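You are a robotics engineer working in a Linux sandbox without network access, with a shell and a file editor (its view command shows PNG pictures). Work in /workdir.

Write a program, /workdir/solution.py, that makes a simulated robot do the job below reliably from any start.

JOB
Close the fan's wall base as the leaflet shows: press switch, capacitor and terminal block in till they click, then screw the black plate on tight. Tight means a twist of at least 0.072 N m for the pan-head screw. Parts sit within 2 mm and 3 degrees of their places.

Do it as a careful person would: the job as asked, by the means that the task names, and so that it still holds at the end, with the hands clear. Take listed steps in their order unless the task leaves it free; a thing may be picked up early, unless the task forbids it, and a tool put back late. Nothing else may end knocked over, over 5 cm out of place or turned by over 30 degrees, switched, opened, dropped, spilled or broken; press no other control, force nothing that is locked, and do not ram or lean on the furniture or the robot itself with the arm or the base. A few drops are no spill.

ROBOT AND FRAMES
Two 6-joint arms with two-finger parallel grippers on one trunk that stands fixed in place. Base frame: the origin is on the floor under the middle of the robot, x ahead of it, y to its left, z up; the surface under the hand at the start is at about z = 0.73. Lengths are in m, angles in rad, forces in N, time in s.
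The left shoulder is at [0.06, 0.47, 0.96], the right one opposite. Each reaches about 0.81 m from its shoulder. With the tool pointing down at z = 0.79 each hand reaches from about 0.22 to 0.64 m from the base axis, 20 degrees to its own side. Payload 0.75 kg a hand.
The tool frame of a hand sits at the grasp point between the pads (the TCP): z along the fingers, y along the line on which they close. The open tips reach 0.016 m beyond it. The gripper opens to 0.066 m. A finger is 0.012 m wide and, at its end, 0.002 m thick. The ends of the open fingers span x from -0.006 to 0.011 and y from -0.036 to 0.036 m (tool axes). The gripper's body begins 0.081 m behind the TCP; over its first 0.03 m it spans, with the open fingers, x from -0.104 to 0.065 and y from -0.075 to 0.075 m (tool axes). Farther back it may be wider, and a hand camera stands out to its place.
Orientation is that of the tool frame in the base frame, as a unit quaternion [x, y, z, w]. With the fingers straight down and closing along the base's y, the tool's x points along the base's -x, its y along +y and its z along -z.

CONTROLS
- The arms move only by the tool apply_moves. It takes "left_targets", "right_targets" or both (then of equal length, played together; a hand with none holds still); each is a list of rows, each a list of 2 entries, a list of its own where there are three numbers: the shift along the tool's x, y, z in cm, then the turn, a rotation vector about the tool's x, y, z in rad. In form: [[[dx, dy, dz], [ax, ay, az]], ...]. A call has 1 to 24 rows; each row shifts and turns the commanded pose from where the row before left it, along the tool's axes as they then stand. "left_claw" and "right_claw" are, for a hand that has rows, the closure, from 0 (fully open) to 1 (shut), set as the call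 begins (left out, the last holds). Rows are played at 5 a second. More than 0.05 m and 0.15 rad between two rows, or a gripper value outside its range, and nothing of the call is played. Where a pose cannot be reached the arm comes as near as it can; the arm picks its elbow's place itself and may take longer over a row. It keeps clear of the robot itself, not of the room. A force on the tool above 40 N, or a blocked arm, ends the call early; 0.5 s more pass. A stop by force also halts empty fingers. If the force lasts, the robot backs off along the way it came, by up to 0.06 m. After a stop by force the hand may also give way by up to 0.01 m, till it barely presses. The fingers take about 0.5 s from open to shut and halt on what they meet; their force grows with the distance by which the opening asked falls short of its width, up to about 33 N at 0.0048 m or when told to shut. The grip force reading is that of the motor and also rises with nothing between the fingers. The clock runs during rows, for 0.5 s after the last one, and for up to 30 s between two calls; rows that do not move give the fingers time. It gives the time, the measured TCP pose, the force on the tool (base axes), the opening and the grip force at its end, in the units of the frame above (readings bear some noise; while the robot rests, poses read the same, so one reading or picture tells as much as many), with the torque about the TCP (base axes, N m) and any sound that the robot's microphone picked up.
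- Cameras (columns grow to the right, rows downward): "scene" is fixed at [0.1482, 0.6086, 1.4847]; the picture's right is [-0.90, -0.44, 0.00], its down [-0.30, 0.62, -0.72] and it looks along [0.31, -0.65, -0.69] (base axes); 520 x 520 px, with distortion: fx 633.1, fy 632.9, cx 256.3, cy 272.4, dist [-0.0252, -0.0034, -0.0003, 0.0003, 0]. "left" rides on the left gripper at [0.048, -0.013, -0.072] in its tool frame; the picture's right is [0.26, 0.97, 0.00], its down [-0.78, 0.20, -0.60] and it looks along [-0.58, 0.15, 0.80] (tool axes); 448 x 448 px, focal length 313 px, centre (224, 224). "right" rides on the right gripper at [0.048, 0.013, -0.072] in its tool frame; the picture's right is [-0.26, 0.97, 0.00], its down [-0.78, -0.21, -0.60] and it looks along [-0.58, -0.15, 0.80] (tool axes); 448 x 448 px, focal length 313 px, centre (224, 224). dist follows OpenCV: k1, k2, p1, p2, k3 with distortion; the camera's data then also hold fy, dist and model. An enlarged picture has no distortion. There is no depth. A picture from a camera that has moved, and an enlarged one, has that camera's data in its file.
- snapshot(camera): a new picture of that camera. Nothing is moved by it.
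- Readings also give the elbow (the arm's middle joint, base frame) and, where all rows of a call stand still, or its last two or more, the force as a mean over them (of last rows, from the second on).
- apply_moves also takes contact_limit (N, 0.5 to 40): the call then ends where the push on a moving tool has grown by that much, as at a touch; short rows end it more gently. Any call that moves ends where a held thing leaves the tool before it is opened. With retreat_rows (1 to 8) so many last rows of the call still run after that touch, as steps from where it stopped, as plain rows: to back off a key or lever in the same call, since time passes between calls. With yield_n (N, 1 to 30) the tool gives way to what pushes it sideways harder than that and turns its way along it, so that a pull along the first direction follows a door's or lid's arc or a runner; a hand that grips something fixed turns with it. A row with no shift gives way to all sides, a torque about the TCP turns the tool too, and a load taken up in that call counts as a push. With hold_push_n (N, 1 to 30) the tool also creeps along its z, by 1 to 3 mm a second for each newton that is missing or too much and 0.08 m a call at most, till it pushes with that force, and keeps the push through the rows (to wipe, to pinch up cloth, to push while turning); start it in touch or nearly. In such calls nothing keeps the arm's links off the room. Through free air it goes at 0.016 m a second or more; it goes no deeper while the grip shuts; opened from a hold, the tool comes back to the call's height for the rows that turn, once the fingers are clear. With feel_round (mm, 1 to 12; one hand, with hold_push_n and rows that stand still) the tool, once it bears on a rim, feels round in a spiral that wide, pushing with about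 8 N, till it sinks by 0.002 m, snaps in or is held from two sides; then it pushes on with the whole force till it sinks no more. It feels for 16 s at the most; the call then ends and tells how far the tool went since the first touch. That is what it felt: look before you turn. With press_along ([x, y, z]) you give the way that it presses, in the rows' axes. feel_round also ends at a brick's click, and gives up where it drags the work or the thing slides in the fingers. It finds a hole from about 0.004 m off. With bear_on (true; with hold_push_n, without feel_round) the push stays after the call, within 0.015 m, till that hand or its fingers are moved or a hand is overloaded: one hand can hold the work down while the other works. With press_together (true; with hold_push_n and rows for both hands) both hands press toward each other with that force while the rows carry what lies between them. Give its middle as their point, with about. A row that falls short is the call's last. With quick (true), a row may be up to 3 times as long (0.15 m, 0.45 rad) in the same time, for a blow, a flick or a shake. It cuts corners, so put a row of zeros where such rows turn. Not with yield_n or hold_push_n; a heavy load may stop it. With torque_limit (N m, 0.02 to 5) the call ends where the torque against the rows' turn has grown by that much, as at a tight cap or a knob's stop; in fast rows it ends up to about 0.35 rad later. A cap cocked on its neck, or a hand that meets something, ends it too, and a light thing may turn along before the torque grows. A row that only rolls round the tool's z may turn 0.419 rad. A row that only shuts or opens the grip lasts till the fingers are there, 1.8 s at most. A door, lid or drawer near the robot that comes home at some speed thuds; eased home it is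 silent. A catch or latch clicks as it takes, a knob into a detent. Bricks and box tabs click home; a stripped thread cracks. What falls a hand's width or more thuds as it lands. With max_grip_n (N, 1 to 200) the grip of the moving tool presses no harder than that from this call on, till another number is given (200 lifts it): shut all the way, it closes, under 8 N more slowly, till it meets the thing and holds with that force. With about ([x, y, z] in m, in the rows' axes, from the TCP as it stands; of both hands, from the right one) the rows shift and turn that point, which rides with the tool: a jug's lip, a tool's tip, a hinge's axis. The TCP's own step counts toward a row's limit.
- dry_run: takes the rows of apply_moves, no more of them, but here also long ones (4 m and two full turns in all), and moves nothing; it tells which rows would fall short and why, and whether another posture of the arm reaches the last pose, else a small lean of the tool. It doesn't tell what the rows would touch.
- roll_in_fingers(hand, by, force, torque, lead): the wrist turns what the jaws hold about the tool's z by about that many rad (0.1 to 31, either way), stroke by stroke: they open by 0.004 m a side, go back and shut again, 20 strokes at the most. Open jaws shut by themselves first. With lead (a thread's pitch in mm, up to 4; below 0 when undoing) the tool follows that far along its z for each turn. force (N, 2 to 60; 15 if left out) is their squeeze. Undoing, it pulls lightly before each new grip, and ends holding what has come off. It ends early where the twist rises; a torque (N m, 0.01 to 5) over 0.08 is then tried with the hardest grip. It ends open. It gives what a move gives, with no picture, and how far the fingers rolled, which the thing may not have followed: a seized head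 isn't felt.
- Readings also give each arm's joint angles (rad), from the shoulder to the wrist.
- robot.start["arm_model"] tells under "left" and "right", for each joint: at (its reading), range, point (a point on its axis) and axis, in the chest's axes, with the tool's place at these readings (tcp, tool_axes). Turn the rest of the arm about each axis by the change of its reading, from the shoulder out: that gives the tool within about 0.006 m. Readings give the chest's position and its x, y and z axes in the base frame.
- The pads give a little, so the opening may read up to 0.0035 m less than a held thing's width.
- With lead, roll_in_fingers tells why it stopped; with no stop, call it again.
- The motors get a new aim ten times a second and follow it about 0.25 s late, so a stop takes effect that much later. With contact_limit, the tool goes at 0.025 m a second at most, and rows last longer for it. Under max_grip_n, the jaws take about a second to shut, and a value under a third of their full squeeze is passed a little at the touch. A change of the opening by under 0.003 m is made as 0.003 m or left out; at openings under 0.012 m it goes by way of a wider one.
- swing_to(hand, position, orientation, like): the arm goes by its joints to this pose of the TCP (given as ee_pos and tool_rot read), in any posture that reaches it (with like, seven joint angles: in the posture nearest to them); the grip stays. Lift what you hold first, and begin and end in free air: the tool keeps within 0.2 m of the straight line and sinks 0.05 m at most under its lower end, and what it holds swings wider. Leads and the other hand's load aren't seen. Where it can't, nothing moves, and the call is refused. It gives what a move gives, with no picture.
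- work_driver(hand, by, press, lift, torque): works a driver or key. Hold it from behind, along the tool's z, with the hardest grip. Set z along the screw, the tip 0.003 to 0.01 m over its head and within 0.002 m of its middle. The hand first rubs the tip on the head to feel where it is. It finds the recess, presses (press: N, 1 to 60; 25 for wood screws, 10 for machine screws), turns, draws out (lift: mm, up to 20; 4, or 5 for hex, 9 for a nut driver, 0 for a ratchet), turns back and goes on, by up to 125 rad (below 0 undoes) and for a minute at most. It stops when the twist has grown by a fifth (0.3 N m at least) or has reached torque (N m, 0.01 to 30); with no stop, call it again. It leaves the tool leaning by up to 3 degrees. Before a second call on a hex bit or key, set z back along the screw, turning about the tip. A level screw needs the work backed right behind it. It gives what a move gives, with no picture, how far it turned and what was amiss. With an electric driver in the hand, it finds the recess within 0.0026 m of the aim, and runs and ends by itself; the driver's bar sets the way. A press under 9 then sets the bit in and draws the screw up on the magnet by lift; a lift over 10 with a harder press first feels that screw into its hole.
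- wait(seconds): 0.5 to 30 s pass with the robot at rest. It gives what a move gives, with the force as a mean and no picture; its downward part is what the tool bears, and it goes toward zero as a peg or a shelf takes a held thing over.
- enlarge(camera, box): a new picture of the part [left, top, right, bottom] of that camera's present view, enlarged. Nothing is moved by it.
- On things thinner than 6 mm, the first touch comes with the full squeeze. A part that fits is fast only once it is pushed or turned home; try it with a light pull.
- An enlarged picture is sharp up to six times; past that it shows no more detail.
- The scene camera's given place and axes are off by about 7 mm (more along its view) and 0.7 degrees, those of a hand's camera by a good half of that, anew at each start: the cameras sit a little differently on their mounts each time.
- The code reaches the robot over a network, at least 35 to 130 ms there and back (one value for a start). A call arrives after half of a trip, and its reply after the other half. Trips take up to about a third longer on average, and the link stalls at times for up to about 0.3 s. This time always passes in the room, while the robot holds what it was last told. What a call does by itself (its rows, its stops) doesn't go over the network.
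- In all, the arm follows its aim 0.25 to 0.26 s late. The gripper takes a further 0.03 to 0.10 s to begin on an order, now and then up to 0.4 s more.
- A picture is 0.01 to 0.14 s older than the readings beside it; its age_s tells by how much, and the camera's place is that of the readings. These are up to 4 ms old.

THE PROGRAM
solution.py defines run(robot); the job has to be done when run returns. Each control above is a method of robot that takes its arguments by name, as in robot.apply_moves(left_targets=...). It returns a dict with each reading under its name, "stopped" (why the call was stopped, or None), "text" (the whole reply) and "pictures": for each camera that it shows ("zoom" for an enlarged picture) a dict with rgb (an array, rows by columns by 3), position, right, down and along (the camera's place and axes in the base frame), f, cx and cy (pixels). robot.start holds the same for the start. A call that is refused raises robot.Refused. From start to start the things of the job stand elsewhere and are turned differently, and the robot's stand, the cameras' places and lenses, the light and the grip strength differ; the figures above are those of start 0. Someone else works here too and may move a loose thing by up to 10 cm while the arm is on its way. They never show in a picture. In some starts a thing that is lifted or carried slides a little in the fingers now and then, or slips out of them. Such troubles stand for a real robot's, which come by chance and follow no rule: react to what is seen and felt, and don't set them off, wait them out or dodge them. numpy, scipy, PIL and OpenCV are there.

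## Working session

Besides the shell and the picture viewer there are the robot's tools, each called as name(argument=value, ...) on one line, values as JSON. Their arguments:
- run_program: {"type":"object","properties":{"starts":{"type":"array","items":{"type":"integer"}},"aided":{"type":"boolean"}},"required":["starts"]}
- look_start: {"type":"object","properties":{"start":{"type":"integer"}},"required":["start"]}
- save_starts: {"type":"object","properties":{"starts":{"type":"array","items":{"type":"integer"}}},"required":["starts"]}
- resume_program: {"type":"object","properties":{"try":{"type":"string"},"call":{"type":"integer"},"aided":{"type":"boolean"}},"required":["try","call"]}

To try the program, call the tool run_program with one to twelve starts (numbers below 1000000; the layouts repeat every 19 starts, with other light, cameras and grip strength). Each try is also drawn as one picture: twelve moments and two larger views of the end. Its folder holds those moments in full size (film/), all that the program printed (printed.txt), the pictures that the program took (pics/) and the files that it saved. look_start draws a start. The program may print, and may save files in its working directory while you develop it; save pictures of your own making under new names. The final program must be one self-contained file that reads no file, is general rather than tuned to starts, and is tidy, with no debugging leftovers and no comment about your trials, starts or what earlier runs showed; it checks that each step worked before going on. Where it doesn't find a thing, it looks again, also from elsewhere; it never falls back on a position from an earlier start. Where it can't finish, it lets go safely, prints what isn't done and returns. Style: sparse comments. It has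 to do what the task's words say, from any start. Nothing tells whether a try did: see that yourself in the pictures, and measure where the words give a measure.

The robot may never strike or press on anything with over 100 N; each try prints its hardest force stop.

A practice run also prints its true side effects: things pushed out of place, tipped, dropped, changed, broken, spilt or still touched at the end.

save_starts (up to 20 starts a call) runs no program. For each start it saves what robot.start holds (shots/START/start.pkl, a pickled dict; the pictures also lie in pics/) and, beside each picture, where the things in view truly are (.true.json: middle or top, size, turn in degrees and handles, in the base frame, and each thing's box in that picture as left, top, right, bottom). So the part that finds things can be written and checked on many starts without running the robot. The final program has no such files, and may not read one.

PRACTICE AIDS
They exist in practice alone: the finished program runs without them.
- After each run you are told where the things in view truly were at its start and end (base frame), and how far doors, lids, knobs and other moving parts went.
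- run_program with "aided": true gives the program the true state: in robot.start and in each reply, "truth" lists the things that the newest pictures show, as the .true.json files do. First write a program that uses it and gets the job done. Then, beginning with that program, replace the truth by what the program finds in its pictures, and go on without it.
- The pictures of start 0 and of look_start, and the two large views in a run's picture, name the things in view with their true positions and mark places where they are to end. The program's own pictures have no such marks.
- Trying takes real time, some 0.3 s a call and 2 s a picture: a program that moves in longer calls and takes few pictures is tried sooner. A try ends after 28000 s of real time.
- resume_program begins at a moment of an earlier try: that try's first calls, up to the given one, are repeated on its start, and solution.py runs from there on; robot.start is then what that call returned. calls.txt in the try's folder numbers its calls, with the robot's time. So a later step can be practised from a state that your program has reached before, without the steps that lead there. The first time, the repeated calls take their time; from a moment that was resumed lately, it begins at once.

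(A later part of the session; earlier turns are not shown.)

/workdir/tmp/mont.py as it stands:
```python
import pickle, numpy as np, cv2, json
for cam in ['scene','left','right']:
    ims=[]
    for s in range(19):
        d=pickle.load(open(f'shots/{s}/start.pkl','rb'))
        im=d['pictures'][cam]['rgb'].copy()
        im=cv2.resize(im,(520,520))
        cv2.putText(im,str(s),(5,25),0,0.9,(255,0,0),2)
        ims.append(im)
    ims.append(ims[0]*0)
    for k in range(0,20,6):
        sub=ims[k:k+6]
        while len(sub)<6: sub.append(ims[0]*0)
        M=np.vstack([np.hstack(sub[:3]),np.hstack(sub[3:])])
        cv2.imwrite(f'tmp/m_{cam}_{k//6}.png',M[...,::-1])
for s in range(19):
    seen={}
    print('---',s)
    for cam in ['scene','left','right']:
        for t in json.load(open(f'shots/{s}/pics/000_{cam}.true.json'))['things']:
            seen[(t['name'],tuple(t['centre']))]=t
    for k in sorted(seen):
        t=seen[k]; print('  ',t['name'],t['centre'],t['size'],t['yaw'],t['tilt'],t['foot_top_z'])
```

View /workdir/tmp/a.png

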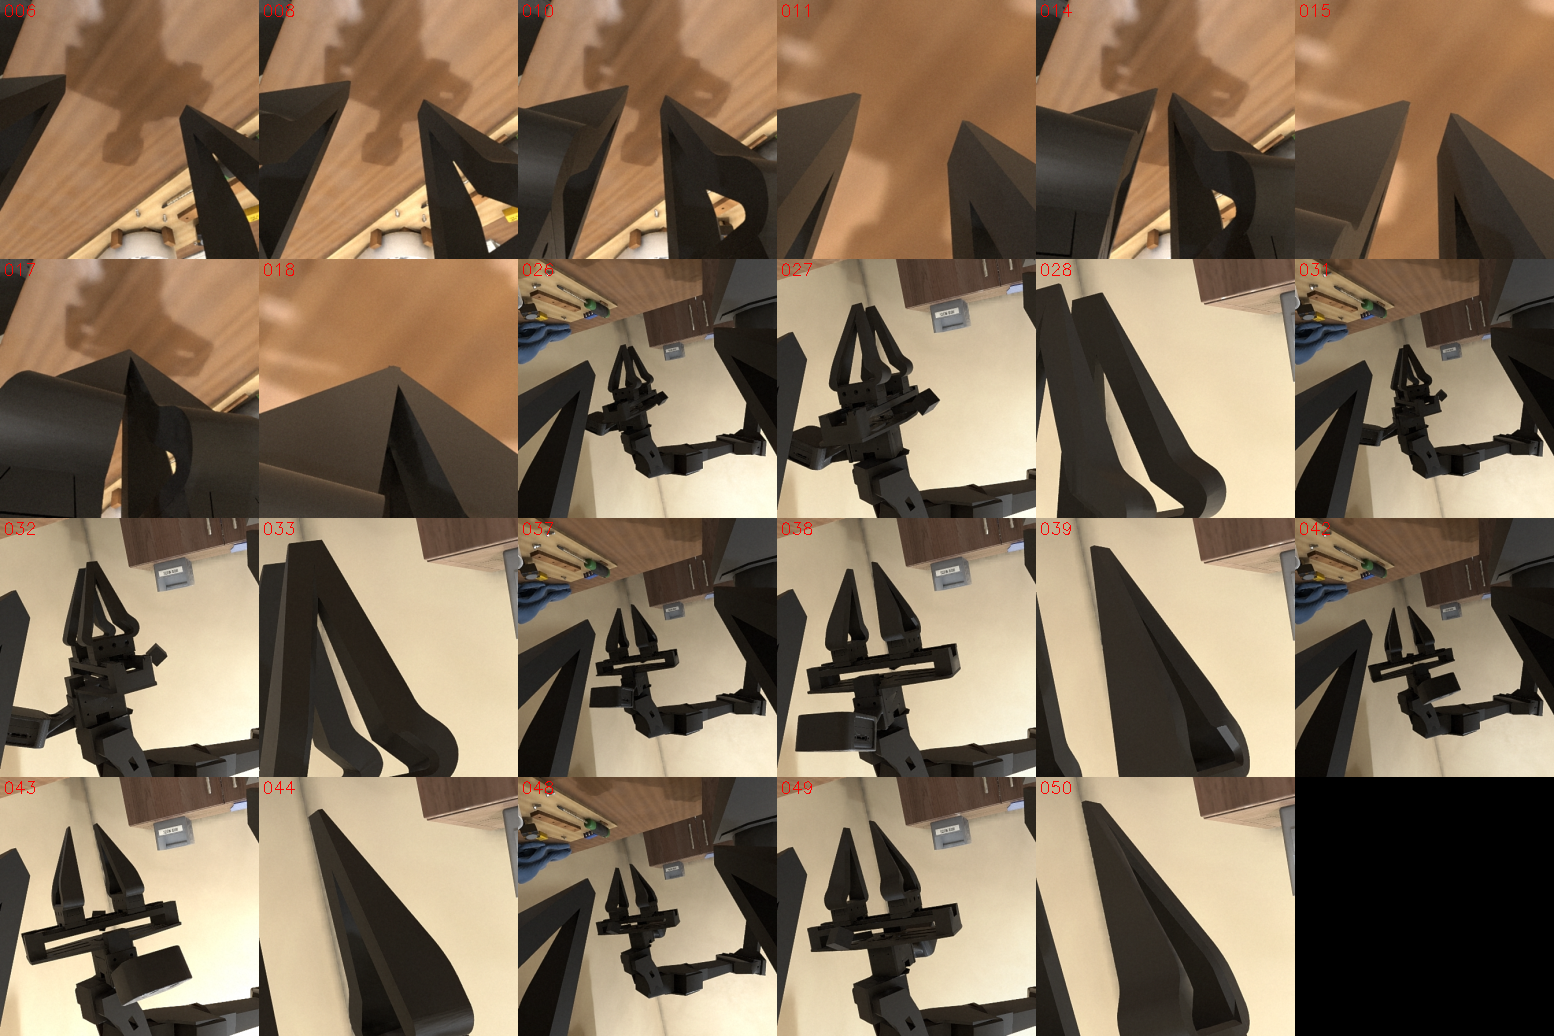

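```bash
cd /workdir; ls; ls src tmp runs; cat src/kin.py; cat src/dev.py
```

```text
build.py
mont.py
pics
runs
shots
solution.py
src
start0
tmp
runs:
002_start0
003_start0
004_start0
005_start0
006_start1
006_start7
007_start1
008_start12

src:
dev.py
kin.py
vis0.py

tmp:
a.png
a5.py
a5b.py
b.png
ba.pkl
ba.py
cal.py
e1.py
e2.py
e3.py
e4.py
e5.py
e6.py
lst.py
m_left_0.png
m_left_1.png
m_left_2.png
m_left_3.png
m_right_0.png
m_right_1.png
m_right_2.png
m_right_3.png
m_scene_0.png
m_scene_1.png
m_scene_2.png
m_scene_3.png
mont.py
v1.py
v2.py
v3.py
import numpy as np
from scipy.spatial.transform import Rotation as Ro

def rot(v):
    return Ro.from_rotvec(np.asarray(v, float)).as_matrix()
def rx(a): return rot([a,0,0])
def ry(a): return rot([0,a,0])
def rz(a): return rot([0,0,a])
D=np.pi/180
LO=np.array([-3.054,-1.815,0.035,-3.054,-1.8326,-3.054]); HI=np.array([3.054,1.2217,3.1067,3.054,2.199,3.054])
class Kin:
    def __init__(s, hand):
        s.sg = -1. if hand=='left' else 1.
        s.S=np.array([0.06,-0.47*s.sg,0.96])
    def fk(s,q):
        R=rz(s.sg*q[0])@ry(q[1])
        p=s.S+R@[0.05955,0,0.3]
        R=R@ry(q[2])
        p=p+R@[0,0,0.3]
        R=R@rz(s.sg*q[3])@ry(q[4])@rz(s.sg*q[5])
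        return p+R@[0,0,0.1997],R
    def ik(s,p,R,flip=False):
        w=np.asarray(p)-R[:,2]*0.1997-s.S
        h=np.arctan2(w[1],w[0]); r=np.hypot(w[0],w[1]); d=np.linalg.norm(w)
        a=np.hypot(0.05955,0.3); b=0.3; off=np.arctan2(0.05955,0.3)
        c=(d*d-a*a-b*b)/(2*a*b)
        if c>1: return None
        e=np.arccos(c)
        u=np.arctan2(r,w[2])-np.arctan2(b*np.sin(e),a+b*np.cos(e))
        q1=u-off; q2=e+off
        M=(rz(h)@ry(q1+q2)).T@R
        q4=np.arccos(np.clip(M[2,2],-1,1)); q3=np.arctan2(M[1,2],M[0,2]); q5=np.arctan2(M[2,1],-M[2,0])
        if flip:
            q4=-q4; q3=(q3+2*np.pi)%(2*np.pi)-np.pi; q5=(q5+2*np.pi)%(2*np.pi)-np.pi
        return np.array([s.sg*h,q1,q2,s.sg*q3,q4,s.sg*q5])
if __name__=='__main__':
    import pickle
    for st in (0,1,5):
        d=pickle.load(open(f'/workdir/shots/{st}/start.pkl','rb'))
        for h in ('left','right'):
            k=Kin(h); m=d['arm_model'][h]; q=np.array(m['at'])[[0,1,3,4,5,6]]
            p,R=k.fk(q); print(h,p-[0,0,.96]-m['tcp'],np.abs(R.T-np.array(m['tool_axes'])).max(), np.abs(k.ik(p,R)-q).max())
    k=Kin('right'); q=np.array([0.908, 0.513, 1.194, -0.351, 1.211, 0.984]); p,R=k.fk(q); print(p,Ro.from_matrix(R).as_quat())
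from kin import *
import json, time, cv2
CAMP={'left':np.array([0.048,-0.013,-0.072]),'right':np.array([0.048,0.013,-0.072])}
CAMA={'left':np.array([-0.58,0.15,0.80]),'right':np.array([-0.58,-0.15,0.80])}
R0=np.array([[-1,0,0],[0,1,0],[0,0,-1.]])
def ori(yaw=0.,pitch=0.,roll=0.):
    # lean outward by pitch toward heading yaw, then roll about the tool's z
    return rz(yaw*D)@ry(-pitch*D)@R0@rz(roll*D)
class Dev:
    def __init__(s,robot):
        s.r=robot; s.last=robot.start; s.k={h:Kin(h) for h in ('left','right')}
        s.cmd={h:s.pose(h) for h in s.k}
    def q(s,h): return np.array(s.last[h+'_joint angles'])[[0,1,3,4,5,6]]
    def pose(s,h): return np.array(s.last[h+'_ee_pos']),Ro.from_quat(s.last[h+'_tool_rot']).as_matrix()
    def rep(s,h,tag=''):
        r=s.last; p,R=s.pose(h); pc,Rc=s.cmd[h]
        qc=s.k[h].ik(pc,Rc,s.q(h)[4]<0)
        print(tag,h,'t',r['time'],'p',p,'err',np.round((p-pc)*1000,1),'dq',None if qc is None else np.round((s.q(h)-qc)*1000),'F',r[h+'_contact_force'],'T',r[h+'_ft_torque'],'gap',r[h+'_finger_gap'],r[h+'_gripper_force'],r['stopped'])
    def ok(s,h,p,R):
        for fl in (False,True):
            q=s.k[h].ik(p,R,fl)
            if q is not None and (q>LO+.03).all() and (q<HI-.03).all(): return q
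    def swing(s,h,p,R):
        q=s.ok(h,p,R)
        if q is None: print('no ik',h,p); return False
        try:
            s.last=s.r.swing_to(hand=h,position=list(map(float,p)),orientation=list(map(float,Ro.from_matrix(R).as_quat())),like=[float(v) for v in np.insert(q,2,0)])
        except s.r.Refused as e:
            print('refused',e); return False
        s.cmd[h]=(np.array(p,float),R); s.rep(h,'swing'); return True
    def go(s,h,p,R=None,n=None,still=0,**kw):
        pc,Rc=s.cmd[h]; R=Rc if R is None else R; p=np.array(p,float)
        w=Ro.from_matrix(Rc.T@R).as_rotvec()
        n=n or max(1,int(np.ceil(max(np.linalg.norm(p-pc)/0.03,np.linalg.norm(w)/0.14))))
        rows=[]
        for i in range(n):
            Ri=Rc@rot(w*i/n)
            rows.append([(Ri.T@(p-pc)/n*100).tolist(),(w/n).tolist()])
        rows+=[[[0,0,0],[0,0,0]]]*still
        if 'claw' in kw: kw[h+'_claw']=kw.pop('claw')
        for i in range(0,len(rows),24):
            s.last=s.r.apply_moves(**{h+'_targets':rows[i:i+24]},**kw)
        s.cmd[h]=(p,R); s.rep(h,'go')
        return s.last
    def view(s,h,target,dist,R):
        a=CAMA[h]/np.linalg.norm(CAMA[h])
        return np.array(target)-R@(CAMP[h]+a*dist)
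    def shots(s,h,boxes=()):
        s.r.snapshot(camera=h)
        for b in boxes: s.r.enlarge(camera=h,box=list(b))
    def proj(s,pic,P):
        v=np.array(P)-pic['position']; z=v@pic['along']
        return np.array([pic['cx']+pic['f']*(v@pic['right'])/z,pic['cy']+pic['f']*(v@pic['down'])/z]),z
    def zoom(s,h,P,half):
        pic=s.r.snapshot(camera=h)['pictures'][h]
        (u,v),z=s.proj(pic,P); w=max(38,half*pic['f']/z); n=pic['rgb'].shape[0]
        u=np.clip(u,w,n-w); v=np.clip(v,w,n-w)
        return s.r.enlarge(camera=h,box=[int(u-w),int(v-w),int(u-w)+int(2*w),int(v-w)+int(2*w)])['pictures']['zoom']
    def truth(s):
        for t in s.r.snapshot(camera='scene').get('truth',[]): print('   ',t['name'],t.get('centre'),t.get('yaw'),t.get('tilt'))
    def fine(s,h,p,R=None,n=2):
        s.go(h,p,R)
        for i in range(n): s.go(h,s.cmd[h][0]+np.array(p)-s.pose(h)[0])
    log=[]
    def rec(s,h,tag,boxes=()):
        e={'tag':tag,'hand':h,'q':s.q(h),'read':{k:v for k,v in s.last.items() if k.startswith(h)},'cmd':s.cmd[h]}
        r=s.r.snapshot(camera=h); e['pic']=r['pictures'][h]; e['truth']=r.get('truth')
        e['zooms']=[s.r.enlarge(camera=h,box=list(b))['pictures']['zoom'] for b in boxes]
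        s.log.append(e); return e
    def box(s,pic,P,half):
        (u,v),z=s.proj(pic,P); w=min(224,max(38,half*pic['f']/z)); n=pic['rgb'].shape[0]
        u=np.clip(u,w,n-w); v=np.clip(v,w,n-w)
        return [int(u-w),int(v-w),int(u-w)+int(2*w),int(v-w)+int(2*w)]
    def addzoom(s,e,P,half):
        e['zooms'].append(s.r.enlarge(camera=e['hand'],box=s.box(e['pic'],P,half))['pictures']['zoom'])
    def save(s):
        import pickle; pickle.dump(s.log,open('log.pkl','wb'))
```

```bash
cd /workdir; cat src/vis0.py; cat build.py; cat mont.py; cat tmp/cal.py
```

```text
from kin import *
import cv2
class Cam:
    def __init__(s,pic):
        s.rgb=pic['rgb']; s.f=pic['f']; s.c=np.array([pic['cx'],pic['cy']])-0.5
        M=np.array([pic['right'],pic['down'],pic['along']]).T
        u,_,vt=np.linalg.svd(M); s.R=u@vt; s.p=np.array(pic['position'],float)
    def proj(s,P):
        v=(np.asarray(P)-s.p)@s.R
        return s.c+s.f*v[...,:2]/v[...,2:]
    def ray(s,uv):
        uv=np.asarray(uv,float); v=np.concatenate([(uv-s.c)/s.f,np.ones(uv.shape[:-1]+(1,))],-1)
        return v@s.R.T
    def onz(s,uv,z):
        r=s.ray(uv); return s.p+r*((z-s.p[2])/r[...,2:])
    def ortho(s,x0,x1,y0,y1,z,res):
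        # picture: up = +x, left = +y
        xs=np.arange(x1,x0,-res); ys=np.arange(y1,y0,-res)
        X,Y=np.meshgrid(xs,ys,indexing='ij'); uv=s.proj(np.stack([X,Y,X*0+z],-1)).astype(np.float32)
        return cv2.remap(s.rgb,uv[...,0],uv[...,1],cv2.INTER_CUBIC)
def grid(im,x0,x1,y0,y1,res,step=0.01,ox=0,oy=0):
    im=im.copy(); o=im.copy()
    for x in np.arange(np.ceil((x0-ox)/step)*step,x1-ox,step):
        r=int(round((x1-ox-x)/res)); cv2.line(o,(0,r),(im.shape[1],r),(0,255,0),1); cv2.putText(im,'%d'%round(x*1000),(0,r),0,0.35,(255,0,0),1); cv2.putText(o,'%d'%round(x*1000),(0,r),0,0.35,(255,0,0),1)
    for y in np.arange(np.ceil((y0-oy)/step)*step,y1-oy,step):
        c=int(round((y1-oy-y)/res)); cv2.line(o,(c,0),(c,im.shape[0]),(0,255,0),1); cv2.putText(im,'%d'%round(y*1000),(c,10),0,0.35,(255,0,0),1); cv2.putText(o,'%d'%round(y*1000),(c,10),0,0.35,(255,0,0),1)
    return cv2.addWeighted(im,0.78,o,0.22,0)
def samp(im,uv):
    uv=np.asarray(uv,np.float32); sh=uv.shape[:-1]
    u=uv.reshape(-1,2); n=len(u); pad=(-n)%512
    u=np.vstack([u,np.zeros((pad,2),np.float32)]).reshape(-1,512,2)
    o=cv2.remap(im,u,None,cv2.INTER_LINEAR,borderMode=cv2.BORDER_REPLICATE)
    return o.reshape((-1,)+im.shape[2:])[:n].reshape(sh+im.shape[2:])
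def seg(a,b,n):
    a=np.array(a,float); b=np.array(b,float); t=(np.arange(n)+.5)/n
    return a+(b-a)*t[:,None],np.tile((b-a)/np.linalg.norm(b-a),(n,1))
def arc(c,r,n,a0=0,a1=2*np.pi):
    a=a0+(a1-a0)*(np.arange(n)+.5)/n
    return np.array(c)+r*np.stack([np.cos(a),np.sin(a),0*a],1),np.stack([-np.sin(a),np.cos(a),0*a],1)
def cat(l): return np.vstack([a for a,b in l]),np.vstack([b for a,b in l])
def pear(y1,r1,y2,r2,z,k=1):
    b=np.arcsin((r1-r2)/(y1-y2)); e=np.array([np.cos(b),-np.sin(b),0]); m=e*[-1,1,1]
    c1=np.array([0,y1,z]); c2=np.array([0,y2,z])
    return cat([arc(c1,r1,40*k,-b,np.pi+b),seg(c1+r1*m,c2+r2*m,25*k),arc(c2,r2,24*k,np.pi+b,2*np.pi-b),seg(c2+r2*e,c1+r1*e,25*k)])
def rect(cx,cy,z,hx,hy,n):
    c=[(cx+hx,cy-hy,z),(cx+hx,cy+hy,z),(cx-hx,cy+hy,z),(cx-hx,cy-hy,z)]
    return cat([seg(c[i],c[(i+1)%4],n) for i in range(4)])
def flip(a): return a[0],-a[1]
def search(cam,P,T,rng,sig=0.7,w=(0,0,1)):
    im=cv2.GaussianBlur(cam.rgb.astype(np.float32),(0,0),sig)
    uv=cam.proj(P); t=cam.proj(P+T*1e-4)-uv; t/=np.linalg.norm(t,axis=1,keepdims=True)+1e-12
    n=np.stack([t[:,1],-t[:,0]],1); s=np.arange(-rng-1,rng+1.01,.5)
    pr=sum(samp(im,uv[:,None]+n[:,None]*s[None,:,None]+t[:,None]*o) for o in (-1,0,1))/3
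    g=np.linalg.norm(pr[:,2:]-pr[:,:-2],axis=2) if w is None else (pr[:,2:]-pr[:,:-2])@np.array(w); s=s[1:-1]
    gw=g*np.exp(-.5*(s/rng)**2)
    pk=(g[:,1:-1]>=g[:,2:])&(g[:,1:-1]>=g[:,:-2])
    k=np.argmax(gw[:,1:-1]*pk,1)+1; i=np.arange(len(P))
    a,b,c=g[i,k-1],g[i,k],g[i,k+1]
    d=s[k]+.5*np.clip(.5*(a-c)/np.minimum(a-2*b+c,-1e-6),-1,1)
    N=cam.rgb.shape[0]; ok=pk[i,k-1]&(b>5)&(uv.min(1)>rng+2)&(uv.max(1)<N-rng-3)
    return uv+n*d[:,None],n,ok,b
def draw(cam,P,sc=2,col=(255,0,0),im=None):
    if im is None: im=cv2.resize(cam.rgb,None,fx=sc,fy=sc,interpolation=cv2.INTER_CUBIC)
    for u,v in (cam.proj(P)+.5)*sc-.5:
        if 0<=u<im.shape[1]-1 and 0<=v<im.shape[0]-1: im[int(round(v)),int(round(u))]=col
    return im
import sys,re
out=''
for f in sys.argv[1:]:
    t=open(f).read()
    t=t.split("if __name__=='__main__':")[0]
    t=re.sub(r'^from (kin|dev|arm|vis)\w* import .*\n','',t,flags=re.M)
    out+=t+'\n'
open('/workdir/solution.py','w').write(out)
import sys,cv2,numpy as np,glob
# mont.py run out cols scale ids...
run,out,cols,sc=sys.argv[1],sys.argv[2],int(sys.argv[3]),float(sys.argv[4])
d=glob.glob(f'/workdir/runs/{run}*')[0]
ims=[]
for i in sys.argv[5:]:
    for f in sorted(glob.glob(f'{d}/pics/{int(i):03d}_*.png')):
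        im=cv2.resize(cv2.imread(f),(int(448*sc),int(448*sc)),interpolation=cv2.INTER_CUBIC if sc>=1 else cv2.INTER_AREA)
        cv2.putText(im,i,(3,16),0,0.55,(0,0,255),1); ims.append(im)
while len(ims)%cols: ims.append(ims[0]*0)
cv2.imwrite(f'/workdir/tmp/{out}.png',np.vstack([np.hstack(ims[i:i+cols]) for i in range(0,len(ims),cols)]))
import sys; sys.path.insert(0,'/workdir/src')
from vis0 import *
import pickle
from scipy.optimize import least_squares
np.set_printoptions(suppress=True,linewidth=200,precision=2)
par,V=pickle.load(open('/workdir/tmp/ba.pkl','rb'))
B=np.array([.463,-.058,.73])
def frames(k,q):
    R=np.eye(3); p=k.S.copy(); ax=[];pt=[]
    ax.append(R[:,2]*k.sg); pt.append(p); R=rz(k.sg*q[0])
    ax.append(R[:,1]); pt.append(p); R=R@ry(q[1]); p=p+R@[.05955,0,.3]
    ax.append(R[:,1]); pt.append(p); R=R@ry(q[2]); p=p+R@[0,0,.3]
    ax.append(R[:,2]*k.sg); pt.append(p); R=R@rz(k.sg*q[3])
    ax.append(R[:,1]); pt.append(p); R=R@ry(q[4])
    ax.append(R[:,2]*k.sg); pt.append(p); R=R@rz(k.sg*q[5])
    return np.array(ax),np.array(pt),p+R@[0,0,.1997],R
def grav(k,q):
    ax,pt,p,R=frames(k,q)
    ms=[(0.79,pt[1]+(pt[2]-pt[1])*.68,1),(0.32,pt[2]+(pt[3]-pt[2])*.35,2),(.41,pt[2]+(pt[3]-pt[2])*.84,3),(.115,pt[3]+R[:,2]*.047,4),(.6,p+R@[-.022,0,-.09],5)]
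    return np.array([sum(np.cross(c-pt[j],[0,0,-9.81*m])@ax[j] for m,c,l in ms if l>=j) for j in range(6)])
for run in ('006_start1','006_start7'):
  for h in ('right','left'):
    k=Kin(h); S=[]
    for v in V:
        e=v['e']
        if v['run']!=run or e['hand']!=h or v['inl']<.68: continue
        c0=Cam(e['pic']); c=v['cs'][0]; p=(c.p-[0,.075,.062])*1.0035+[0,.075,.062]+B
        q=e['q']; pt,Rt=k.fk(q); qc=k.ik(*e['cmd'],q[4]<0)
        S.append(dict(q=q,p=p,R=c.R,mp=Rt.T@(c0.p-pt),mR=Rt.T@c0.R,g=grav(k,q),dq=q-qc))
    mp=np.mean([s['mp'] for s in S],0); mR=Ro.from_matrix([s['mR'] for s in S]).mean().as_matrix()
    print(run,h,len(S),'mount',mp*1000,Ro.from_matrix(mR).as_rotvec()*1000)
    if run=='006_start1' and h=='right':
      for s in S:
        R=s['R']@mR.T; p=s['p']-R@mp; p0,R0=k.fk(s['q'])
        print(s['q'],'dp',(p-p0)*1000,'dR world',Ro.from_matrix(R@R0.T).as_rotvec()/D,'tool',Ro.from_matrix(R0.T@R).as_rotvec()/D)
    def f(x,use):
        o=[]
        for s in S:
            q=s['q']+x[:6]+x[12:18]*s['g']*use[0]+x[18:24]*np.tanh((s['dq']-s['g']*[0,.0045,.004,.02,.01,.02])/.003)*use[1]
            p,R=k.fk(q); p=p+R@(mp+x[6:9]); R=R@rot(x[9:12])@mR
            R=rot(x[24:27]*use[2])@R; p=k.S+rot(x[24:27]*use[2])@(p-k.S)+x[27:30]*use[2]
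            t=np.array([.463,-.04,.78]); v=s['R'].T@(t-s['p'])
            o+=[(p+R@v-t)*1000,Ro.from_matrix(R@s['R'].T).as_rotvec()*200]
        return np.r_[np.concatenate(o),x*10]
    for use in ((0,0,0),(1,0,0),(1,1,0),(1,0,1),(1,1,1)):
        r=least_squares(f,np.zeros(30),args=(use,),loss='soft_l1'); e=r.fun[:-30].reshape(-1,6)
        print(use,'rms mm',e[:,:3].std(0),'deg',e[:,3:].std(0)/200/D)
        if use in((1,1,0),): print('   off',r.x[:6]*1000,'cam',r.x[6:9]*1000,r.x[9:12]/D,'flex',r.x[12:18]*1000,'play',r.x[18:24]*1000)
```

View /workdir/start0/pics/000_scene.png

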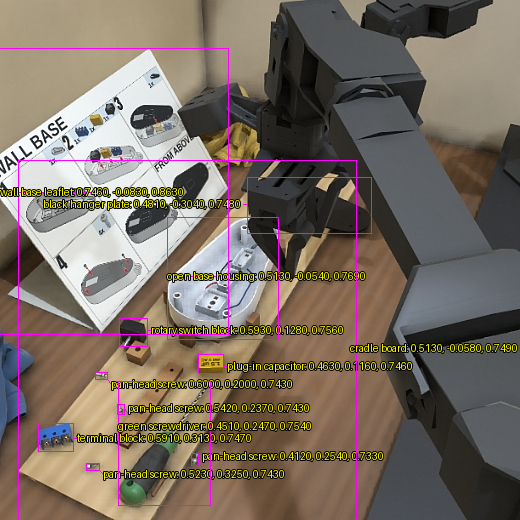

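```bash
cd /workdir; cat tmp/lst.py; ls shots/0 shots/0/pics; cat shots/0/pics/000_scene.true.json | python -c "
import json,sys
d=json.load(sys.stdin)
for t in (d if isinstance(d,list) else d['things']): print(t)
"; for r in runs/*; do echo $r $(ls $r/pics | wc -l); done; cat runs/005_start0/printed.txt | tail -30
```

```text
import json,pickle
for s in range(19):
    seen={}
    d=pickle.load(open(f'shots/{s}/start.pkl','rb'))
    print('---',s,d['left_ee_pos'],d['right_ee_pos'],d['pictures']['scene']['position'],d['pictures']['scene']['along'],d['pictures']['scene']['f'],d['pictures']['left']['f'],d['chest position'])
    for cam in ['scene','left','right']:
        for t in json.load(open(f'shots/{s}/pics/000_{cam}.true.json'))['things']:
            k=(t['name'],tuple(t.get('centre',t.get('top',()))))
            if k not in seen or 'size' in t: seen[k]=t
    for k in sorted(seen):
        t=seen[k]
        if 'size' in t: print('  ',t['name'][:14],t['centre'],t['yaw'],t['tilt'],t['foot_top_z'])
        else: print('  ',t)
shots/0:
pics
start.pkl

shots/0/pics:
000_left.json
000_left.png
000_left.true.json
000_right.json
000_right.png
000_right.true.json
000_scene.json
000_scene.png
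000_scene.true.json
{'name': 'black hanger plate', 'centre': [0.481, -0.304, 0.748], 'size': [0.25, 0.129, 0.018], 'yaw': 176.0, 'tilt': 0, 'foot_top_z': [0.739, 0.757], 'box': [247, 177, 371, 233]}
{'name': 'rotary switch block', 'centre': [0.593, 0.128, 0.756], 'size': [0.034, 0.034, 0.041], 'yaw': -18.0, 'tilt': 90, 'foot_top_z': [0.739, 0.773], 'box': [119, 318, 147, 346]}
{'name': 'plug-in capacitor', 'centre': [0.463, 0.116, 0.746], 'size': [0.036, 0.014, 0.024], 'yaw': -152.0, 'tilt': 90, 'foot_top_z': [0.739, 0.753], 'box': [198, 354, 223, 373]}
{'name': 'terminal block', 'centre': [0.591, 0.313, 0.747], 'size': [0.04, 0.016, 0.022], 'yaw': -136.0, 'tilt': 90, 'foot_top_z': [0.739, 0.755], 'box': [38, 423, 73, 451]}
{'name': 'pan-head screw', 'centre': [0.542, 0.237, 0.743], 'size': [0.009, 0.009, 0.016], 'yaw': -41.0, 'tilt': 77, 'foot_top_z': [0.736, 0.749], 'box': [117, 404, 124, 414]}
{'name': 'pan-head screw', 'centre': [0.523, 0.325, 0.743], 'size': [0.009, 0.009, 0.016], 'yaw': -135.0, 'tilt': 77, 'foot_top_z': [0.736, 0.749], 'box': [86, 463, 99, 470]}
{'name': 'pan-head screw', 'centre': [0.412, 0.254, 0.733], 'size': [0.009, 0.009, 0.016], 'yaw': -167.0, 'tilt': 78, 'foot_top_z': [0.726, 0.741], 'box': [191, 453, 198, 465]}
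{'name': 'pan-head screw', 'centre': [0.6, 0.2, 0.743], 'size': [0.009, 0.009, 0.016], 'yaw': 2.0, 'tilt': 77, 'foot_top_z': [0.736, 0.749], 'box': [95, 372, 107, 379]}
{'name': 'open base housing', 'centre': [0.513, -0.054, 0.769], 'size': [0.278, 0.136, 0.045], 'yaw': -90.0, 'tilt': 0, 'foot_top_z': [0.747, 0.792], 'box': [167, 217, 278, 339]}
{'name': 'cradle board', 'centre': [0.513, -0.058, 0.749], 'size': [0.86, 0.19, 0.039], 'yaw': -90.0, 'tilt': 0, 'foot_top_z': [0.73, 0.769], 'box': [18, 160, 356, 536]}
{'name': 'green screwdriver', 'centre': [0.451, 0.247, 0.754], 'size': [0.204, 0.034, 0.031], 'yaw': -90.0, 'tilt': 0, 'foot_top_z': [0.739, 0.77], 'handles': [[0.451, 0.303, 0.754]], 'box': [118, 381, 210, 505]}
{'name': 'wall base leaflet', 'centre': [0.746, -0.083, 0.863], 'size': [0.42, 0.193, 0.265], 'yaw': -91.0, 'tilt': 0, 'foot_top_z': [0.73, 0.995], 'box': [-19, 48, 228, 334]}
runs/002_start0 16
runs/003_start0 46
runs/004_start0 52
runs/005_start0 12
runs/006_start1 210
runs/006_start7 210
runs/007_start1 6
runs/008_start12 52
    pan-head screw [0.5, 0.328, 0.742] 158.0 78
    pan-head screw [0.394, 0.251, 0.733] 36.0 78
    pan-head screw [0.582, 0.204, 0.742] 52.0 78
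    green screwdriver [0.431, 0.247, 0.754] -89.0 0
    blue shorts [0.752, 0.333, 0.763] None None
    open base housing [0.501, -0.053, 0.769] -89.0 0
    cradle board [0.501, -0.057, 0.749] -89.0 0
    wall base leaflet [0.746, -0.083, 0.863] -91.0 0
swing right t 45.4 p [ 0.4581 -0.1203  0.8653] err [-1.9 -0.3 -4.7] dq [ 1. 10. -4.  4. 12.  2.] F [1.3, 1.6, 3.7] T [-0.08, 0.06, -0.09] gap 0.0661 0.0 None
swing right t 47.3 p [ 0.4648 -0.1063  0.8289] err [ -3.2  -6.3 -11.1] dq [ -6.   9.  21.   5.  -5. -14.] F [-8.8, -8.9, 0.2] T [0.07, -0.05, 0.1] gap 0.0661 0.0 None
go right t 48.4 p [ 0.4661 -0.1031  0.7861] err [ 0.1 -3.1 -3.9] dq [ -7.   7.   1.   8.   3. -14.] F [1.9, 1.2, 1.8] T [-0.05, 0.14, 0.11] gap 0.0661 0.1 None
go right t 49.1 p [ 0.4626 -0.1023  0.7848] err [-3.3 -5.4 -9.1] dq [ -4.   9.  15.   8.  -4. -14.] F [-7.1, -6.7, 2.4] T [0.1, -0.06, 0.08] gap 0.0661 0.0 None
go right t 51.2 p [ 0.4585 -0.1015  0.7833] err [ -7.4  -4.6 -10.6] dq [  3.  12.  13.   1.  10. -16.] F [-5.7, -6.6, 4.6] T [-0.03, 0.24, 0.37] gap 0.0031 33.0 None
go right t 52.1 p [ 0.4573 -0.1019  0.7837] err [ -8.6  -5.  -22.2] dq [  4.  32.  16.   3.  -6. -17.] F [-4.1, -2.4, -7.2] T [0.06, 0.05, 0.31] gap 0.0022 33.0 None
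go right t 53.1 p [ 0.4556 -0.1029  0.7864] err [-10.3  -6.  -31.5] dq [  4.  50.  15.   3.  -7. -18.] F [2.6, 2.4, -10.6] T [0.15, -0.02, 0.34] gap 0.0022 33.2 None
go right t 54.1 p [ 0.4556 -0.1041  0.8015] err [-10.3  -7.2 -28.4] dq [  3.  40.  18.   1.   1. -13.] F [-0.5, -0.1, -7.1] T [-0.08, 0.02, 0.1] gap 0.002 33.1 None
    black hanger plate [0.479, -0.303, 0.748] 178.0 0
    rotary switch block [0.58, 0.132, 0.756] -22.0 90
    plug-in capacitor [0.45, 0.117, 0.746] -151.0 90
    terminal block [0.573, 0.317, 0.747] -135.0 90
    pan-head screw [0.529, 0.243, 0.742] 31.0 78
    pan-head screw [0.503, 0.329, 0.742] 158.0 78
    pan-head screw [0.394, 0.251, 0.733] 36.0 78
    pan-head screw [0.585, 0.205, 0.742] 52.0 78
    open base housing [0.506, -0.055, 0.792] -91.0 5
    cradle board [0.505, -0.056, 0.749] -89.0 0
    green screwdriver [0.434, 0.247, 0.754] -89.0 0
    wall base leaflet [0.746, -0.083, 0.863] -91.0 0
    blue shorts [0.752, 0.333, 0.763] None None
    yellow t-shirt [0.729, -0.453, 0.765] None None
```

```bash
cd /workdir; cat solution.py | tail -40; cat tmp/ba.py
```

```text
        for t in s.r.snapshot(camera='scene').get('truth',[]): print('   ',t['name'],t.get('centre'),t.get('yaw'),t.get('tilt'))
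    def fine(s,h,p,R=None,n=2):
        s.go(h,p,R)
        for i in range(n): s.go(h,s.cmd[h][0]+np.array(p)-s.pose(h)[0])
    log=[]
    def rec(s,h,tag,boxes=()):
        e={'tag':tag,'hand':h,'q':s.q(h),'read':{k:v for k,v in s.last.items() if k.startswith(h)},'cmd':s.cmd[h]}
        r=s.r.snapshot(camera=h); e['pic']=r['pictures'][h]; e['truth']=r.get('truth')
        e['zooms']=[s.r.enlarge(camera=h,box=list(b))['pictures']['zoom'] for b in boxes]
        s.log.append(e); return e
    def box(s,pic,P,half):
        (u,v),z=s.proj(pic,P); w=min(224,max(38,half*pic['f']/z)); n=pic['rgb'].shape[0]
        u=np.clip(u,w,n-w); v=np.clip(v,w,n-w)
        return [int(u-w),int(v-w),int(u-w)+int(2*w),int(v-w)+int(2*w)]
    def addzoom(s,e,P,half):
        e['zooms'].append(s.r.enlarge(camera=e['hand'],box=s.box(e['pic'],P,half))['pictures']['zoom'])
    def save(s):
        import pickle; pickle.dump(s.log,open('log.pkl','wb'))

def run(robot):
    import sys; sys.stdout=open('out.txt','w')
    d=Dev(robot)
    print(robot.dry_run(left_targets=[[[0,0,0],[0,0,0]]])['text'])
    d.swing('right',[0.3,-0.35,0.98],ori(0))
    d.swing('left',[0.30,0.30,0.86],ori(-35,0,35))
    for c in (0,0.4,0.7,0.87,1):
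        d.go('left',d.cmd['left'][0],claw=c,still=5); d.rec('left','fing',[(140,90,300,250)] if c>0.5 else [])
    d.go('left',d.cmd['left'][0],claw=0.6,still=3)
    P=np.array([0.36,0.10,0.93])
    R=ori(90,54,180-25)
    for R in (ori(75,60,0),):
        print(R@CAMA['right'])
        d.swing('left',P,ori(0,0,0))
        d.swing('right',d.view('right',P+[0,0,0.05],0.33,R),R)
    for roll in (0,45,90,135,-90):
        d.swing('left',P,ori(0,0,roll)); d.go('left',P,still=3)
        e=d.rec('right','grip'); e['other']=d.pose('left'),d.last['left_finger_gap']
        d.addzoom(e,P+[0,0,0.05],0.13); d.addzoom(e,P+[0,0,-0.005],0.035)
    d.save(); sys.stdout.flush()

import sys; sys.path.insert(0,'/workdir/src')
from vis0 import *
import pickle,copy
from scipy.optimize import least_squares
names='r2 y2 t bx1 by1 bx2 by2 bz br rr sy cy ty pz ps pc pt pw hr'.split()
par=np.array([.043,-.07,.0025,.042,.103,.0215,-.082,.058,.006,.004,.074,.02,-.036,.023,.0116,.0125,.015,.003,.004])
def model(p):
    g=dict(zip(names,p)); z=.062
    l=[pear(.075,.068,g['y2'],g['r2'],z,2),flip(pear(.075,.068-g['t'],g['y2'],g['r2']-g['t'],z,2))]
    for x,y in ((g['bx1'],g['by1']),(g['bx2'],g['by2'])):
        for s in (-1,1): l+=[arc([s*x,y,g['bz']],g['br'],24),flip(arc([s*x,y,g['bz']],g['rr'],20))]
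    for y,o in ((g['sy'],g['ps']),(g['cy'],g['pc']),(g['ty'],g['pt'])):
        for s in (-1,1): l.append(flip(rect(0,y+s*o,g['pz'],g['pw'],g['pw'],3)))
    l.append(flip(arc([0,g['sy'],g['pz']],g['hr'],16)))
    return cat(l)
def moved(c,x,ctr=np.array([0,0,.05])):
    c=copy.copy(c); R=rot(x[:3]); c.R=R@c.R; c.p=R@(c.p-ctr)+ctr+x[3:]; return c
def coarse(c,P,T,fing):
    im=cv2.GaussianBlur(c.rgb.astype(np.float32),(0,0),1.2)
    s=(im[...,2]-im[...,0])/(im.sum(2)+30); s=np.clip(s,-.15,-.02); s=cv2.GaussianBlur(s,(0,0),1.5)
    gx=cv2.Sobel(s,cv2.CV_32F,1,0)*~fing; gy=cv2.Sobel(s,cv2.CV_32F,0,1)*~fing
    best=(-1,)
    for a in np.arange(-6,6.1,1.5)*D:
      for dz in (-.012,-.006,0,.006,.012):
        c2=moved(c,np.r_[0,0,a,c.R[:,2]*dz]); uv=c2.proj(P); t=c2.proj(P+T*1e-4)-uv; t/=np.linalg.norm(t,axis=1,keepdims=True)
        sh=np.stack(np.meshgrid(np.arange(-40,41,2),np.arange(-40,41,2)),-1).reshape(-1,2)
        q=np.clip(np.round(uv[None]+sh[:,None]).astype(int),0,447)
        sc=(gx[q[...,1],q[...,0]]*t[:,1]-gy[q[...,1],q[...,0]]*t[:,0]).sum(1)
        k=sc.argmax()
        if sc[k]>best[0]: best=(sc[k],c2,sh[k])
    c2=best[1]; sh=best[2]; c2.R=c2.R@rot([sh[1]/c.f,-sh[0]/c.f,0]); return c2
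def zc(c,z):
    o=Cam(z); o.R=c.R; o.p=c.p; return o
def obs(cs,P,T,rng,fing):
    O=[]
    for j,c in enumerate(cs):
        m,n,ok,b=search(c,P,T,rng*(1 if j==0 else 1.6),.7 if j==0 else 1.)
        u=np.clip(np.round(cs[0].proj(P)).astype(int),0,447); ok&=~fing[u[:,1],u[:,0]]
        O.append((m,n,ok))
    return O
def res(cs,x,P,O):
    return np.concatenate([((moved(c,x).proj(P)-m)*n).sum(1)[ok] for c,(m,n,ok) in zip(cs,O)])
def upd(cs,x): return [moved(c,x) for c in cs]
if __name__=='__main__':
  V=[]
  for run in ('006_start1','006_start7'):
    L=pickle.load(open(f'/workdir/runs/{run}/log.pkl','rb'))
    for h in ('right','left'):
        mx=np.percentile([e['pic']['rgb'].max(2) for e in L if e['hand']==h],90,axis=0)
        fing=cv2.dilate((mx<70).astype(np.uint8),np.ones((9,9)))>0
        for e in L:
            if e['hand']!=h: continue
            c=Cam(e['pic']); c.p-=[.463,-.058,.73]; P,T=model(par)
            c=coarse(c,P[:228:2],T[:228:2],fing)
            for rng in (6,4,3):
                O=obs([c],P[:228],T[:228],rng,fing)
                r=least_squares(lambda x:np.r_[res([c],x,P[:228],O),x[:3]*30,x[3:]*100],np.zeros(6),loss='cauchy',x_scale=[1,1,1,.2,.2,.2]); c=moved(c,r.x)
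            V.append(dict(run=run,e=e,fing=fing,cs=[c]+[zc(c,z) for z in e['zooms']]))
  for it,rng in enumerate((5,5,4,4,3,3,3,2,2,2,1.5,1.5,1.5)):
    P,T=model(par); J=[];R=[];n=len(par); Hs=np.zeros((n,n)); gs=np.zeros(n); keep=[]
    dP=[model(par+np.eye(n)[k]*1e-5)[0] for k in range(n)]
    for v in V:
        O=obs(v['cs'],P,T,rng,v['fing'])
        x=least_squares(lambda x:res(v['cs'],x,P,O),np.zeros(6),loss='cauchy',f_scale=rng/3,x_scale=[1,1,1,.2,.2,.2]).x
        v['cs']=upd(v['cs'],x); r=res(v['cs'],np.zeros(6),P,O); w=1/(1+(r/(rng/3))**2)
        A=np.stack([(res(v['cs'],np.eye(6)[k]*1e-5,P,O)-r)/1e-5 for k in range(6)],1)
        B=np.stack([(res(v['cs'],np.zeros(6),dP[k],O)-r)/1e-5 for k in range(n)],1)
        AA=A.T@(A*w[:,None]); AB=A.T@(B*w[:,None]); Hs+=B.T@(B*w[:,None])-AB.T@np.linalg.solve(AA,AB); gs+=B.T@(w*r)
        v['med']=np.median(np.abs(r)); v['inl']=np.mean(np.abs(r)<.7)
    par=par-np.linalg.solve(Hs+np.eye(n)*1e3,gs)
    if it%3==0: print(it,np.mean([v['med'] for v in V]).round(3),dict(zip(names,(par*1000).round(2).tolist())))
  print([round(float(v['inl']),2) for v in V])
  pickle.dump((par,V),open('/workdir/tmp/ba.pkl','wb'))
  P,T=model(par)
  cv2.imwrite('/workdir/tmp/a.png',np.hstack([draw(c,P,1.7) for c in V[23]['cs'][1:]])[...,::-1])
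```

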